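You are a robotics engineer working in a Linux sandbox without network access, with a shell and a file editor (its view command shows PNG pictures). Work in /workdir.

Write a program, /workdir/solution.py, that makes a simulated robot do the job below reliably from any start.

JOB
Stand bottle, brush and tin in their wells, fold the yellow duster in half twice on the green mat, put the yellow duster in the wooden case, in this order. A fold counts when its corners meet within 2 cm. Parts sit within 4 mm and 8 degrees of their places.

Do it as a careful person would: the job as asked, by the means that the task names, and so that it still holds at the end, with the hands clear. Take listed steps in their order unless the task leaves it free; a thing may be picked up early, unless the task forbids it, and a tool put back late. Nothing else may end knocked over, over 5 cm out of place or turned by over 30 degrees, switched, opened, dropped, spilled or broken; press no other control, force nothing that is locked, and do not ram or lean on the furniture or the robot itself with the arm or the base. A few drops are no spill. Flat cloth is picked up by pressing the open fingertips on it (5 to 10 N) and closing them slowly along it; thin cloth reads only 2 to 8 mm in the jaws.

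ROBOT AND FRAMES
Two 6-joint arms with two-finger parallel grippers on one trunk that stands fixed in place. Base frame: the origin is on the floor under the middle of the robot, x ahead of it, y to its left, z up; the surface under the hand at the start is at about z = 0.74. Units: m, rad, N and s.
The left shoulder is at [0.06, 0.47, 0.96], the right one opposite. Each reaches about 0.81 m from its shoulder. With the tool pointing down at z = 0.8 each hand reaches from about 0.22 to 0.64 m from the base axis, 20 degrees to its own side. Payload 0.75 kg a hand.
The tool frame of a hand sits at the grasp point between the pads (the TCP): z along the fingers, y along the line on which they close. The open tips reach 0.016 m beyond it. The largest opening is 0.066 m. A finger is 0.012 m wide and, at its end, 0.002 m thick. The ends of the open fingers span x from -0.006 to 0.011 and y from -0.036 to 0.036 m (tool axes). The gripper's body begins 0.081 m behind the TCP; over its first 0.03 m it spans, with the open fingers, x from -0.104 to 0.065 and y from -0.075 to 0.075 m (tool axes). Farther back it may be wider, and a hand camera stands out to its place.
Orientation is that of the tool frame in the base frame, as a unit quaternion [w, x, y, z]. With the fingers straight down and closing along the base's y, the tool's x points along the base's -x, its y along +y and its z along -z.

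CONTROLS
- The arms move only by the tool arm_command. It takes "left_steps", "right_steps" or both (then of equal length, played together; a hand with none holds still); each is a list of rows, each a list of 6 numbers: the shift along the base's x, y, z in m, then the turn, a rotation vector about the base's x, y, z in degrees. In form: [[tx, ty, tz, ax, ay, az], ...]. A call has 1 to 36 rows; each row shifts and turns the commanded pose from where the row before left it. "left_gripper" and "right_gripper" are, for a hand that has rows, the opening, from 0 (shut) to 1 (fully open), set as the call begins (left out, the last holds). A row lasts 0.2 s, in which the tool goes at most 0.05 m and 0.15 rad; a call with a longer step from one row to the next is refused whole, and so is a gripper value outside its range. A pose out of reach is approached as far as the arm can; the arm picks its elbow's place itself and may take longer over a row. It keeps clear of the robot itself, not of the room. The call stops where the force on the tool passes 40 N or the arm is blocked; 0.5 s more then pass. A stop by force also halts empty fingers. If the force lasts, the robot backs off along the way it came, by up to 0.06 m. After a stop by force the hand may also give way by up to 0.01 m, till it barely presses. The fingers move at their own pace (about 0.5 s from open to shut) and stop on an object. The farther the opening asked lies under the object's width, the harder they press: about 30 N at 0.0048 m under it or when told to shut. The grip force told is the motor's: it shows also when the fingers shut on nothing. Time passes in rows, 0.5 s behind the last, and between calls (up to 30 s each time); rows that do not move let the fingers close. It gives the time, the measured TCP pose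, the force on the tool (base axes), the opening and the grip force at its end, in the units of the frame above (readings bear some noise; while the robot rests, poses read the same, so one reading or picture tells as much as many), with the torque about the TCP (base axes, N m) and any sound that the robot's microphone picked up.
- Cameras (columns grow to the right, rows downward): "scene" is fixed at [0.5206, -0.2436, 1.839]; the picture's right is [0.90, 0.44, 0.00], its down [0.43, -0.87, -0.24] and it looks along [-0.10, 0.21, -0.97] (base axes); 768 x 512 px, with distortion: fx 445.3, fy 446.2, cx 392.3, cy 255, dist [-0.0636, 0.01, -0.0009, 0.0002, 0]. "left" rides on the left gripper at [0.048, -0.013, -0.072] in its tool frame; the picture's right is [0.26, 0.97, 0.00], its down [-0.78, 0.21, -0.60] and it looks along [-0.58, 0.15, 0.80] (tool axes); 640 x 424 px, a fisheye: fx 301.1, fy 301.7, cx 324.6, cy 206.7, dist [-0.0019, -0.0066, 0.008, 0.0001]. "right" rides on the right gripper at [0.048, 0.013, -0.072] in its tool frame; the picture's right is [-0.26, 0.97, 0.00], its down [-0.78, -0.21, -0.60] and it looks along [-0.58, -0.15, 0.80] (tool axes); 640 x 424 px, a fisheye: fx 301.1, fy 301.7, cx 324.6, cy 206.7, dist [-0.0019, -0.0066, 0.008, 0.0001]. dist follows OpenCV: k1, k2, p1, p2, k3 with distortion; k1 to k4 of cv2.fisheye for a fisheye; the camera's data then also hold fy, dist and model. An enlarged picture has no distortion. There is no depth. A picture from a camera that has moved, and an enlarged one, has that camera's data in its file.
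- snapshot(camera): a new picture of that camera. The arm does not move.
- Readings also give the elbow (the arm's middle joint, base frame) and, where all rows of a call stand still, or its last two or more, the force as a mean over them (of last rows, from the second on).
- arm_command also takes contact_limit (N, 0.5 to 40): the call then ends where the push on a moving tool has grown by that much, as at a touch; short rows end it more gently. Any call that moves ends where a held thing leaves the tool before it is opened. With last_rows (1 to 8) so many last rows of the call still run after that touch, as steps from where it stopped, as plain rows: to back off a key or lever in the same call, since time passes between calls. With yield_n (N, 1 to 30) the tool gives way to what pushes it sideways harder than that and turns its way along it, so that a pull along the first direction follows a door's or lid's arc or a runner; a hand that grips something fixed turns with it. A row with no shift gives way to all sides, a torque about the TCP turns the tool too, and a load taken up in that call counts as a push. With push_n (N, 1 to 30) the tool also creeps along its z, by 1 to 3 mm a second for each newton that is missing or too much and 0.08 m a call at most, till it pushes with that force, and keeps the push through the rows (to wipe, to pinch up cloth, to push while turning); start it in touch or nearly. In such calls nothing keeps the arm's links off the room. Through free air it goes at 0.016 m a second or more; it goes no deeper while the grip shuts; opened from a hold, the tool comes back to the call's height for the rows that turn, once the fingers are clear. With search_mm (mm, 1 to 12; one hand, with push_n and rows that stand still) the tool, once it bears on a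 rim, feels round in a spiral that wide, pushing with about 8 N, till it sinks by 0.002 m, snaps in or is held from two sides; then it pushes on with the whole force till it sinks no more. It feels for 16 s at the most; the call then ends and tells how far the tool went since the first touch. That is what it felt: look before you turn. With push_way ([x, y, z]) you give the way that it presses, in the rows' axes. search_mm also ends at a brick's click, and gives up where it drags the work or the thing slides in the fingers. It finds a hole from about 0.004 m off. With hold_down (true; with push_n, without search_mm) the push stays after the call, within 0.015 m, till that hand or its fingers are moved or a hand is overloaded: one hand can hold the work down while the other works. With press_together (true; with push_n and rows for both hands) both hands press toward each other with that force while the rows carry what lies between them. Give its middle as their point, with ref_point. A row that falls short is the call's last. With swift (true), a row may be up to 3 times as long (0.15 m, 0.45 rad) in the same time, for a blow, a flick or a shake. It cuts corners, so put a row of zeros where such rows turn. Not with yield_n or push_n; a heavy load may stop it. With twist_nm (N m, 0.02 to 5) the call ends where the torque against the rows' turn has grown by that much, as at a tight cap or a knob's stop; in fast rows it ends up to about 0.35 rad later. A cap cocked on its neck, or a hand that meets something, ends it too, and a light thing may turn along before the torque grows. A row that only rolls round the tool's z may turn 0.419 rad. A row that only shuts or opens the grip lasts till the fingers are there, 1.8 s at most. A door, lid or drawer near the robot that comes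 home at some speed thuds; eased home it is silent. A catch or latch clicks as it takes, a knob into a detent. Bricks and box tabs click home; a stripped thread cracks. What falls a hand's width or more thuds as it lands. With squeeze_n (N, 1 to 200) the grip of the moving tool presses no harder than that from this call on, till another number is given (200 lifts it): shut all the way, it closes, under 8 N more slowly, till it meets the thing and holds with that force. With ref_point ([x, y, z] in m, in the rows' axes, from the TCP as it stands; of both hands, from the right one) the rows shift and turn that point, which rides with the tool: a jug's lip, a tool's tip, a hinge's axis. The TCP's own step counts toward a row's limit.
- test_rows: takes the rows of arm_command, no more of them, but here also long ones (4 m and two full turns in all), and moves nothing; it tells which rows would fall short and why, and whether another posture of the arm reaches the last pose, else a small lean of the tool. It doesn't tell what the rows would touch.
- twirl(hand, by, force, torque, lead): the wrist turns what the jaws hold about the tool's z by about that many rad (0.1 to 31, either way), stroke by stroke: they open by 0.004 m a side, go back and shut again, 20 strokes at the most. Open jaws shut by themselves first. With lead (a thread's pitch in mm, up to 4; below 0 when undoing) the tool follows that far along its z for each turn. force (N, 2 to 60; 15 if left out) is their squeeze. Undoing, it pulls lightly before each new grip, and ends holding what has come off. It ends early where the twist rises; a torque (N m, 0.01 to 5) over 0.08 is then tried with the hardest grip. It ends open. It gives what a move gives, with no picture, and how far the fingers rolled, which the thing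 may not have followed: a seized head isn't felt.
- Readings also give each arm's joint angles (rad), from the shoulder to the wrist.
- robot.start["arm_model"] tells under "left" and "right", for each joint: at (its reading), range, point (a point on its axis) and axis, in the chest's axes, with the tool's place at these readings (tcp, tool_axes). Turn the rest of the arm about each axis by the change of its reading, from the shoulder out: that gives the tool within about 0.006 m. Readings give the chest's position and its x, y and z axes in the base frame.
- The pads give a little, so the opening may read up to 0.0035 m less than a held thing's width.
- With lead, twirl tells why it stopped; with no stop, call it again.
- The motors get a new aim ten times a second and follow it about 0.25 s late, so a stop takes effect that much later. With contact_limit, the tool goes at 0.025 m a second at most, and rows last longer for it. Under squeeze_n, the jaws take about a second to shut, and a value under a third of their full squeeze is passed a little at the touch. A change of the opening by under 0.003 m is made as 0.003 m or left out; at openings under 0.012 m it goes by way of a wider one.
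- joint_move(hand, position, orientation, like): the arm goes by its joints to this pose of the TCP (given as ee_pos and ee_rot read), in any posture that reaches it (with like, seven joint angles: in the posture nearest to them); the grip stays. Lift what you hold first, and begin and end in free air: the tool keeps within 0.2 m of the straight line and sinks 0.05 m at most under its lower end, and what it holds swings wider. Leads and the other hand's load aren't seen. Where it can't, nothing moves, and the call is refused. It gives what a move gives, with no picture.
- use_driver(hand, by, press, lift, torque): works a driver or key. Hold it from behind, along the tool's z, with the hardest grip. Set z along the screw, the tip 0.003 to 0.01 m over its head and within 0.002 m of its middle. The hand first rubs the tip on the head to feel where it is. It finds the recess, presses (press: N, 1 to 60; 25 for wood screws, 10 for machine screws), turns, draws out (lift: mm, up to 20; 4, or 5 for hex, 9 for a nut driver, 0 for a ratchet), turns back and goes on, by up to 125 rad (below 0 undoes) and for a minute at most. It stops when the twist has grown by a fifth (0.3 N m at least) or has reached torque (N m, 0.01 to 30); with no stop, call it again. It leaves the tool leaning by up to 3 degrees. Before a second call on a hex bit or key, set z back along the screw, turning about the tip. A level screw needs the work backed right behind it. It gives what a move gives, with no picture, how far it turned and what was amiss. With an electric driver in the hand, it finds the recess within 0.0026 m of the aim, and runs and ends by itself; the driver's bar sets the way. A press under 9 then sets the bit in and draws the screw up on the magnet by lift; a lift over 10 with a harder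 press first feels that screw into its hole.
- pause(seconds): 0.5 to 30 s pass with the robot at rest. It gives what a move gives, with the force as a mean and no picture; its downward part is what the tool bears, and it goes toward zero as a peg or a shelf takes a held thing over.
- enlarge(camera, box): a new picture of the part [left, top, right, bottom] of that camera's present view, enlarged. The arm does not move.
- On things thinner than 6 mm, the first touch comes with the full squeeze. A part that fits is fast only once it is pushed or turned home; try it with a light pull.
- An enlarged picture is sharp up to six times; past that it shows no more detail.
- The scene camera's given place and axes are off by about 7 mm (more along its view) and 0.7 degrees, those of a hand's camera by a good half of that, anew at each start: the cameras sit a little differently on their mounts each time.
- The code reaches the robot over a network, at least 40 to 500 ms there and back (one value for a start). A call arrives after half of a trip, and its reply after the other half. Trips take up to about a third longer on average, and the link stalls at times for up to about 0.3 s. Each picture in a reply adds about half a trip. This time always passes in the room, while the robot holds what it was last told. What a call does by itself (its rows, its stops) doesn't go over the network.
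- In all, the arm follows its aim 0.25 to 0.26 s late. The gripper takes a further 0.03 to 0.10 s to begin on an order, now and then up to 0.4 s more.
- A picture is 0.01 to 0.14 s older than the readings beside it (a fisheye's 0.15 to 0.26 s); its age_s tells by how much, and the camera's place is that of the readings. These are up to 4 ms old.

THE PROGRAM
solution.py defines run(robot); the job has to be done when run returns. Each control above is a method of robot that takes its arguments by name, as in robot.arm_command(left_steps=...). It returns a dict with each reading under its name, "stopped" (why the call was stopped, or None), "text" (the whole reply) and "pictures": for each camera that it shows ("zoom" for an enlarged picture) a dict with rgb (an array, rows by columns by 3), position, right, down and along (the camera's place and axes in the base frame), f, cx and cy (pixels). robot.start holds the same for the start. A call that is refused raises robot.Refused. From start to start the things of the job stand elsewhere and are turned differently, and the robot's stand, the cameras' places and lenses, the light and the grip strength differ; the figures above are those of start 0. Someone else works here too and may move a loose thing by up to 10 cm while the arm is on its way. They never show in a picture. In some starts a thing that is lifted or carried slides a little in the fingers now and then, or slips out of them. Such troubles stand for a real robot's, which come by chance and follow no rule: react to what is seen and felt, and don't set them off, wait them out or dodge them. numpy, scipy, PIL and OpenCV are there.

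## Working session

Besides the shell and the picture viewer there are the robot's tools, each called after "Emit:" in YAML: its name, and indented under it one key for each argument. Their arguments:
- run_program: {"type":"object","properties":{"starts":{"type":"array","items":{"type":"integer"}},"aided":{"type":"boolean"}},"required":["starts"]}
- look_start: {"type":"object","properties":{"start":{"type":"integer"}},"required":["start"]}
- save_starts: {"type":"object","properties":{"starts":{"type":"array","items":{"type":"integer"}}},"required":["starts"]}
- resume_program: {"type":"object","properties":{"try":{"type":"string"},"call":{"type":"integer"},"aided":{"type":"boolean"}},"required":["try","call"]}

Start 0 reads:
t: 0.0
left_ee_pos: [0.3505, 0.2293, 1.074]
left_ee_rot: [-0.003, 0.001, 1.0, 0.005]
left_force: [-0.5, -0.7, -1.2]
left_wrist_torque: [-0.01, -0.01, 0.0]
left_grip_width: 0.066
left_grip_force: 0.0
left_joint angles: [0.693, 0.07, 0.0, 1.44, 0.0, 1.644, 0.691]
left_elbow: [0.122, 0.419, 1.2549]
right_ee_pos: [0.3442, -0.0816, 1.0022]
right_ee_rot: [-0.004, -0.001, 1.0, -0.006]
right_force: [0.6, -0.1, -0.1]
right_wrist_torque: [0.03, 0.03, 0.03]
right_grip_width: 0.066
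right_grip_force: 0.0
right_joint angles: [0.939, 0.45, 0.0, 1.127, 0.0, 1.578, 0.935]
right_elbow: [0.1691, -0.3208, 1.204]
chest position: [0.0, 0.0001, 0.9599]
chest axes: [[1.0, 0.0, 0.0], [0.0, 1.0, 0.0], [0.0, 0.0, 1.0]]
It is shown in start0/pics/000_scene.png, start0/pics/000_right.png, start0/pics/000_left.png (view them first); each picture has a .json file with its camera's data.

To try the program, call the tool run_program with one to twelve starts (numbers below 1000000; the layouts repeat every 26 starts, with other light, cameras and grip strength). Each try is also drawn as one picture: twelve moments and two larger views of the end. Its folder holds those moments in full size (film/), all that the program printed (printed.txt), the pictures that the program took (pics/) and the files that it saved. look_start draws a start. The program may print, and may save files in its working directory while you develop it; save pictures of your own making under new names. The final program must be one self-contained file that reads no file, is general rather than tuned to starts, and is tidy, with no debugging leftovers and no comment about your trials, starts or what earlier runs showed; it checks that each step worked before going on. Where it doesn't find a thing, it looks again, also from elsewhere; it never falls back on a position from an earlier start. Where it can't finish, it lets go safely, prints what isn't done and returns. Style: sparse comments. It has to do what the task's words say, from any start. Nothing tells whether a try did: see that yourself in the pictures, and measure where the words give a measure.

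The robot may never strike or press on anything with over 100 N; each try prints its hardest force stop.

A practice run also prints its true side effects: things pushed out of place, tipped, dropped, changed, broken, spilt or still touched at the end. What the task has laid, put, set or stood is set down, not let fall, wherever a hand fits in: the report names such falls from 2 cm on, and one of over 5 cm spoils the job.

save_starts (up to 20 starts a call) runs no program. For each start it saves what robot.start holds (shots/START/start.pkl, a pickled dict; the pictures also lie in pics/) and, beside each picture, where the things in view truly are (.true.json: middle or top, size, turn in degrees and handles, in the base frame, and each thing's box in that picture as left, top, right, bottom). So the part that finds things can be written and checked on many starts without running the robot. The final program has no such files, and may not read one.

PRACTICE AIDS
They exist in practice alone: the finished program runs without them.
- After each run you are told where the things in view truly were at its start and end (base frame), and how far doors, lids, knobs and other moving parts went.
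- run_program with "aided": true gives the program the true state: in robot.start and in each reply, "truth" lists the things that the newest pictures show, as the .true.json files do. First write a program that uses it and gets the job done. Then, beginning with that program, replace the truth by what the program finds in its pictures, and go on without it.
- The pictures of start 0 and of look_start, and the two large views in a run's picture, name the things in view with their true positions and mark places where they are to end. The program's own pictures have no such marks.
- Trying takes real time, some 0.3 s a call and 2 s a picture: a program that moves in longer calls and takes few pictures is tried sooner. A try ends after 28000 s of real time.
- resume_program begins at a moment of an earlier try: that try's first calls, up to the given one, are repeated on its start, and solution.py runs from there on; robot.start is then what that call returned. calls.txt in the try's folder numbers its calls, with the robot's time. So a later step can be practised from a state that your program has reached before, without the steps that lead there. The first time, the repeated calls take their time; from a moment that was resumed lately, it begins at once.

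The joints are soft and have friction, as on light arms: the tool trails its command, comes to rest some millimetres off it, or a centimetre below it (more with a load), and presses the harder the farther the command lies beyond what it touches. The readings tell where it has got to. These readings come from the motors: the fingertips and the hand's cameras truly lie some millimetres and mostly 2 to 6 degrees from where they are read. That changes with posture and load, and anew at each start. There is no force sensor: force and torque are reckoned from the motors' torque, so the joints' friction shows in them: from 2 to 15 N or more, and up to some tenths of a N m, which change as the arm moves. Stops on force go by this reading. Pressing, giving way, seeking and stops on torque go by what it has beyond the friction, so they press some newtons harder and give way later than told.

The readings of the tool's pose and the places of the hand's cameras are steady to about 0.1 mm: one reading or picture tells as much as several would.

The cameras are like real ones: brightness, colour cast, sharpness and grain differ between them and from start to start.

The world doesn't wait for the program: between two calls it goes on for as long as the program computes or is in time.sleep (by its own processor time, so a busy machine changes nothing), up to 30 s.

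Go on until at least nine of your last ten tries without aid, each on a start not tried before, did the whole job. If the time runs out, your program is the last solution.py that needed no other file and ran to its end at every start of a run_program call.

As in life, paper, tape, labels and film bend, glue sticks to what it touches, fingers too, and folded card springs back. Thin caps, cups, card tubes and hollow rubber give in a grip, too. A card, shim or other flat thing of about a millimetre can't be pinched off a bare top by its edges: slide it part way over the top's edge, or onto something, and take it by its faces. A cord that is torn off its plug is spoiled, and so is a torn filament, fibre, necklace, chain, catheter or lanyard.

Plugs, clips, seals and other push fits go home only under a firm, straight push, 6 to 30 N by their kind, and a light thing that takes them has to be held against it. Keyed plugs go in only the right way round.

```bash
cd /workdir; ls -laR . | head -50; cat start0/pics/*.json; nproc; free -g; python3 -c "import cv2, scipy, numpy; print(cv2.__version__, scipy.__version__, numpy.__version__)"
```

```text
.:
total 16
drwxr-xr-x  4 agent agent 4096 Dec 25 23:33 .
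drwxr-xr-x 22 root  root  4096 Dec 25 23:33 ..
drwxr-xr-x  2 agent agent 4096 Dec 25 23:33 pics
drwxr-xr-x  3 agent agent 4096 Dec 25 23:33 start0

./pics:
total 8
drwxr-xr-x 2 agent agent 4096 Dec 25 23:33 .
drwxr-xr-x 4 agent agent 4096 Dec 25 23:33 ..

./start0:
total 12
drwxr-xr-x 3 agent agent 4096 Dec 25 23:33 .
drwxr-xr-x 4 agent agent 4096 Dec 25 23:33 ..
drwxr-xr-x 2 agent agent 4096 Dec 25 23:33 pics

./start0/pics:
total 1280
drwxr-xr-x 2 agent agent   4096 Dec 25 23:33 .
drwxr-xr-x 3 agent agent   4096 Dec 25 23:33 ..
-rw-r--r-- 1 agent agent    269 Jan  1  1970 000_left.json
-rw-r--r-- 1 agent agent 362483 Jan  1  1970 000_left.png
-rw-r--r-- 1 agent agent    275 Jan  1  1970 000_right.json
-rw-r--r-- 1 agent agent 309877 Jan  1  1970 000_right.png
-rw-r--r-- 1 agent agent    272 Jan  1  1970 000_scene.json
-rw-r--r-- 1 agent agent 613263 Jan  1  1970 000_scene.png
{"position": [0.303, 0.2162, 1.147], "right": [-0.2541, 0.9671, 0.01], "down": [0.7808, 0.199, 0.5921], "along": [0.5707, 0.1582, -0.8058], "f": 301.1, "cx": 324.6, "cy": 206.7, "fy": 301.7, "dist": [-0.0019, -0.0066, 0.008, 0.0001], "model": "fisheye", "age_s": 0.183}{"position": [0.2963, -0.0678, 1.0755], "right": [0.2546, 0.9669, -0.0131], "down": [0.7813, -0.1977, 0.592], "along": [0.5698, -0.161, -0.8058], "f": 301.1, "cx": 324.6, "cy": 206.7, "fy": 301.7, "dist": [-0.0019, -0.0066, 0.008, 0.0001], "model": "fisheye", "age_s": 0.211}{"position": [0.5206, -0.2436, 1.839], "right": [0.8981, 0.4397, 0.0], "down": [0.4273, -0.8729, -0.2356], "along": [-0.1036, 0.2116, -0.9719], "f": 445.3, "cx": 392.3, "cy": 255.0, "fy": 446.2, "dist": [-0.0636, 0.01, -0.0009, 0.0002, 0], "model": "radial", "age_s": 0.1}2
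               total        used        free      shared  buff/cache   available
Mem:               3           0           3           0           0           3
Swap:              0           0           0
4.12.0 1.16.1 2.3.5
```

View /workdir/start0/pics/000_scene.png

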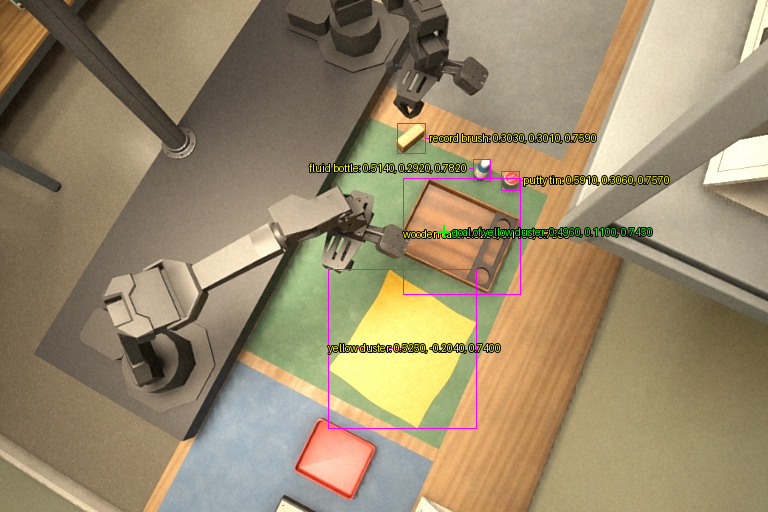

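View /workdir/start0/pics/000_right.png

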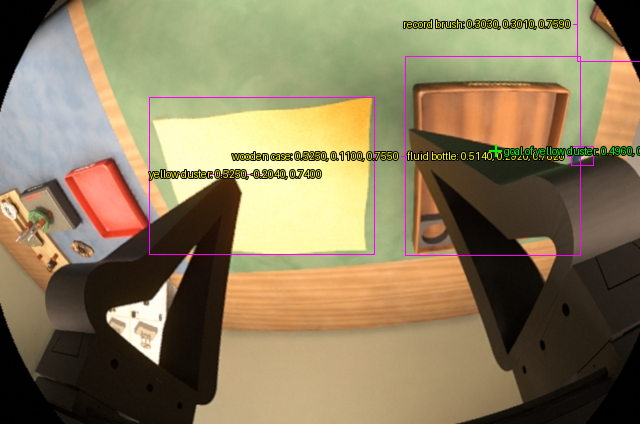

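View /workdir/start0/pics/000_left.png

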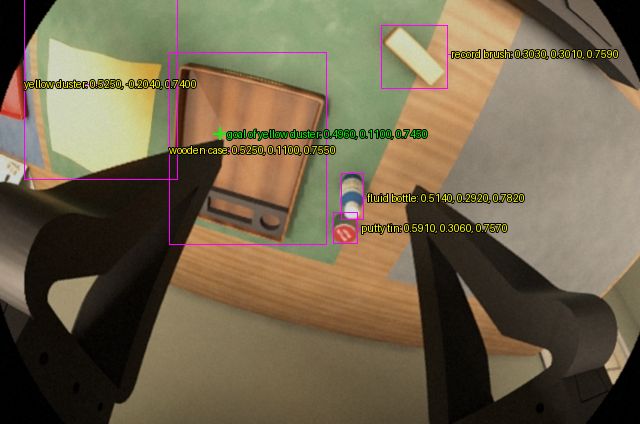

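Emit:
save_starts:
  starts: [0,1,2,3,4,5,6,7,8,9,10,11,12]

```text
shots/0: start.pkl, pics/000_scene.true.json, pics/000_right.true.json, pics/000_left.true.json
shots/1: start.pkl, pics/000_scene.true.json, pics/000_right.true.json, pics/000_left.true.json
shots/2: start.pkl, pics/000_scene.true.json, pics/000_right.true.json, pics/000_left.true.json
shots/3: start.pkl, pics/000_scene.true.json, pics/000_right.true.json, pics/000_left.true.json
shots/4: start.pkl, pics/000_scene.true.json, pics/000_right.true.json, pics/000_left.true.json
shots/5: start.pkl, pics/000_scene.true.json, pics/000_right.true.json, pics/000_left.true.json
shots/6: start.pkl, pics/000_scene.true.json, pics/000_right.true.json, pics/000_left.true.json
shots/7: start.pkl, pics/000_scene.true.json, pics/000_right.true.json, pics/000_left.true.json
shots/8: start.pkl, pics/000_scene.true.json, pics/000_right.true.json, pics/000_left.true.json
shots/9: start.pkl, pics/000_scene.true.json, pics/000_right.true.json, pics/000_left.true.json
shots/10: start.pkl, pics/000_scene.true.json, pics/000_right.true.json, pics/000_left.true.json
shots/11: start.pkl, pics/000_scene.true.json, pics/000_right.true.json, pics/000_left.true.json
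shots/12: start.pkl, pics/000_scene.true.json, pics/000_right.true.json, pics/000_left.true.json
```

```bash
cd /workdir; ls -R shots/0; cat shots/0/pics/000_scene.true.json; echo; python3 -c "
import pickle
d=pickle.load(open('shots/0/start.pkl','rb'))
for k,v in d.items():
    if k=='pictures':
        for c,p in v.items(): print(c,{a:(b if a!='rgb' else b.shape) for a,b in p.items()})
    else: print(k,':',v)
"
```

```text
shots/0:
pics
start.pkl

shots/0/pics:
000_left.json
000_left.png
000_left.true.json
000_right.json
000_right.png
000_right.true.json
000_scene.json
000_scene.png
000_scene.true.json
{"time_s": 0.0, "things": [{"name": "fluid bottle", "centre": [0.514, 0.292, 0.782], "size": [0.032, 0.032, 0.084], "yaw": -84.0, "tilt": 0, "foot_top_z": [0.74, 0.824], "box": [473, 159, 490, 181]}, {"name": "record brush", "centre": [0.303, 0.301, 0.759], "size": [0.08, 0.03, 0.038], "yaw": 68.0, "tilt": 0, "foot_top_z": [0.74, 0.778], "box": [397, 123, 425, 153]}, {"name": "putty tin", "centre": [0.591, 0.306, 0.757], "size": [0.04, 0.04, 0.034], "yaw": -131.0, "tilt": 0, "foot_top_z": [0.74, 0.774], "box": [501, 171, 519, 190]}, {"name": "yellow duster", "centre": [0.525, -0.204, 0.74], "corners": [[0.382, -0.331, 0.741], [0.634, -0.359, 0.741], [0.659, -0.071, 0.743], [0.407, -0.043, 0.741]], "top_z": 0.743, "own_corners": [[0.407, -0.043, 0.741], [0.382, -0.331, 0.741], [0.634, -0.359, 0.741], [0.659, -0.071, 0.743]], "lies_open": 1.0, "box": [328, 269, 476, 428]}, {"name": "green mat", "top": [0.435, -0.03, 0.74], "size": [0.7, 0.53], "yaw": 90.0}, {"name": "wooden case", "top": [0.496, 0.11, 0.745], "size": [0.196, 0.188], "yaw": -90.0}, {"name": "wooden case", "centre": [0.525, 0.11, 0.755], "size": [0.21, 0.26, 0.03], "yaw": -90.0, "tilt": 0, "foot_top_z": [0.74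, 0.77], "box": [403, 178, 520, 294]}]}
stopped : None
text : t: 0.0
left_ee_pos: [0.3505, 0.2293, 1.074]
left_ee_rot: [-0.003, 0.001, 1.0, 0.005]
left_force: [-0.5, -0.7, -1.2]
left_wrist_torque: [-0.01, -0.01, 0.0]
left_grip_width: 0.066
left_grip_force: 0.0
left_joint angles: [0.693, 0.07, 0.0, 1.44, 0.0, 1.644, 0.691]
left_elbow: [0.122, 0.419, 1.2549]
right_ee_pos: [0.3442, -0.0816, 1.0022]
right_ee_rot: [-0.004, -0.001, 1.0, -0.006]
right_force: [0.6, -0.1, -0.1]
right_wrist_torque: [0.03, 0.03, 0.03]
right_grip_width: 0.066
right_grip_force: 0.0
right_joint angles: [0.939, 0.45, 0.0, 1.127, 0.0, 1.578, 0.935]
right_elbow: [0.1691, -0.3208, 1.204]
chest position: [0.0, 0.0001, 0.9599]
chest axes: [[1.0, 0.0, 0.0], [0.0, 1.0, 0.0], [0.0, 0.0, 1.0]]
t : 0.0
left_ee_pos : [0.3505, 0.2293, 1.074]
left_ee_rot : [-0.003, 0.001, 1.0, 0.005]
left_force : [-0.5, -0.7, -1.2]
left_wrist_torque : [-0.01, -0.01, 0.0]
left_grip_width : 0.066
left_grip_force : 0.0
left_joint angles : [0.693, 0.07, 0.0, 1.44, 0.0, 1.644, 0.691]
left_elbow : [0.122, 0.419, 1.2549]
right_ee_pos : [0.3442, -0.0816, 1.0022]
right_ee_rot : [-0.004, -0.001, 1.0, -0.006]
right_force : [0.6, -0.1, -0.1]
right_wrist_torque : [0.03, 0.03, 0.03]
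right_grip_width : 0.066
right_grip_force : 0.0
right_joint angles : [0.939, 0.45, 0.0, 1.127, 0.0, 1.578, 0.935]
right_elbow : [0.1691, -0.3208, 1.204]
chest position : [0.0, 0.0001, 0.9599]
chest axes : [[1.0, 0.0, 0.0], [0.0, 1.0, 0.0], [0.0, 0.0, 1.0]]
scene {'position': array([ 0.5206, -0.2436,  1.839 ]), 'right': array([0.8981, 0.4397, 0.    ]), 'down': array([ 0.4273, -0.8729, -0.2356]), 'along': array([-0.1036,  0.2116, -0.9719]), 'f': 445.3, 'cx': 392.3, 'cy': 255.0, 'fy': 446.2, 'dist': array([-0.0636,  0.01  , -0.0009,  0.0002,  0.    ]), 'model': 'radial', 'age_s': 0.1, 'rgb': (512, 768, 3)}
right {'position': array([ 0.2963, -0.0678,  1.0755]), 'right': array([ 0.2546,  0.9669, -0.0131]), 'down': array([ 0.7813, -0.1977,  0.592 ]), 'along': array([ 0.5698, -0.161 , -0.8058]), 'f': 301.1, 'cx': 324.6, 'cy': 206.7, 'fy': 301.7, 'dist': array([-0.0019, -0.0066,  0.008 ,  0.0001]), 'model': 'fisheye', 'age_s': 0.211, 'rgb': (424, 640, 3)}
left {'position': array([0.303 , 0.2162, 1.147 ]), 'right': array([-0.2541,  0.9671,  0.01  ]), 'down': array([0.7808, 0.199 , 0.5921]), 'along': array([ 0.5707,  0.1582, -0.8058]), 'f': 301.1, 'cx': 324.6, 'cy': 206.7, 'fy': 301.7, 'dist': array([-0.0019, -0.0066,  0.008 ,  0.0001]), 'model': 'fisheye', 'age_s': 0.183, 'rgb': (424, 640, 3)}
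arm_model : {'left': {'at': [0.69272, 0.06929, 0.0, 1.43937, -0.0007, 1.64445, 0.69028], 'range': [[-3.05433, 3.05433], [-1.81514, 1.22173], [0.0, 0.0], [0.03491, 3.10669], [-3.05433, 3.05433], [-1.8326, 2.19911], [-3.05433, 3.05433]], 'point': [[0.06, 0.47, -0.0481], [0.06, 0.47, 0.0], [0.06, 0.47, 0.0], [0.1217, 0.4188, 0.2952], [0.2753, 0.2913, 0.3076], [0.3521, 0.2276, 0.3138], [0.3512, 0.2284, 0.2091]], 'axis': [[0.0, 0.0, -1.0], [0.6386, 0.7695, 0.0], [0.0, 0.0, 0.0], [0.6386, 0.7695, 0.0], [-0.7681, 0.6374, -0.0621], [0.6386, 0.7696, 0.0008], [0.0083, -0.0079, 0.9999]], 'slides': [False, False, False, False, False, False, False], 'tcp': [0.3505, 0.2292, 0.1141], 'tool_axes': [[-1.0, 0.0015, 0.0075], [0.0016, 1.0, 0.0079], [-0.0075, 0.0079, -0.9999]]}, 'right': {'at': [0.93881, 0.45064, 0.0, 1.12783, 0.00087, 1.57795, 0.93602], 'range': [[-3.05433, 3.05433], [-1.81514, 1.22173], [0.0, 0.0], [0.03491, 3.10669], [-3.05433, 3.05433], [-1.8326, 2.19911], [-3.05433, 3.05433]], 'point': [[0.06, -0.47, -0.048], [0.06, -0.47, 0.0], [0.06, -0.47, 0.0], [0.1688, -0.3213, 0.2441], [0.287, -0.16, 0.2426], [0.3461, -0.0793, 0.2418], [0.3451, -0.0805, 0.1371]], 'axis': [[0.0, 0.0, 1.0], [-0.8069, 0.5907, 0.0], [0.0, 0.0, 0.0], [-0.8069, 0.5907, 0.0], [0.5907, 0.8068, -0.0077], [-0.8069, 0.5907, 0.0008], [-0.0094, -0.0115, -0.9999]], 'slides': [False, False, False, False, False, False, False], 'tcp': [0.3443, -0.0816, 0.0421], 'tool_axes': [[-1.0, -0.0019, 0.0086], [-0.002, 0.9999, -0.0115], [-0.0086, -0.0115, -0.9999]]}}
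```

Emit:
save_starts:
  starts: [13,14,15,16,17,18,19,20,21,22,23,24,25]

```text
shots/13: start.pkl, pics/000_scene.true.json, pics/000_right.true.json, pics/000_left.true.json
shots/14: start.pkl, pics/000_scene.true.json, pics/000_right.true.json, pics/000_left.true.json
shots/15: start.pkl, pics/000_scene.true.json, pics/000_right.true.json, pics/000_left.true.json
shots/16: start.pkl, pics/000_scene.true.json, pics/000_right.true.json, pics/000_left.true.json
shots/17: start.pkl, pics/000_scene.true.json, pics/000_right.true.json, pics/000_left.true.json
shots/18: start.pkl, pics/000_scene.true.json, pics/000_right.true.json, pics/000_left.true.json
shots/19: start.pkl, pics/000_scene.true.json, pics/000_right.true.json, pics/000_left.true.json
shots/20: start.pkl, pics/000_scene.true.json, pics/000_right.true.json, pics/000_left.true.json
shots/21: start.pkl, pics/000_scene.true.json, pics/000_right.true.json, pics/000_left.true.json
shots/22: start.pkl, pics/000_scene.true.json, pics/000_right.true.json, pics/000_left.true.json
shots/23: start.pkl, pics/000_scene.true.json, pics/000_right.true.json, pics/000_left.true.json
shots/24: start.pkl, pics/000_scene.true.json, pics/000_right.true.json, pics/000_left.true.json
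shots/25: start.pkl, pics/000_scene.true.json, pics/000_right.true.json, pics/000_left.true.json
```

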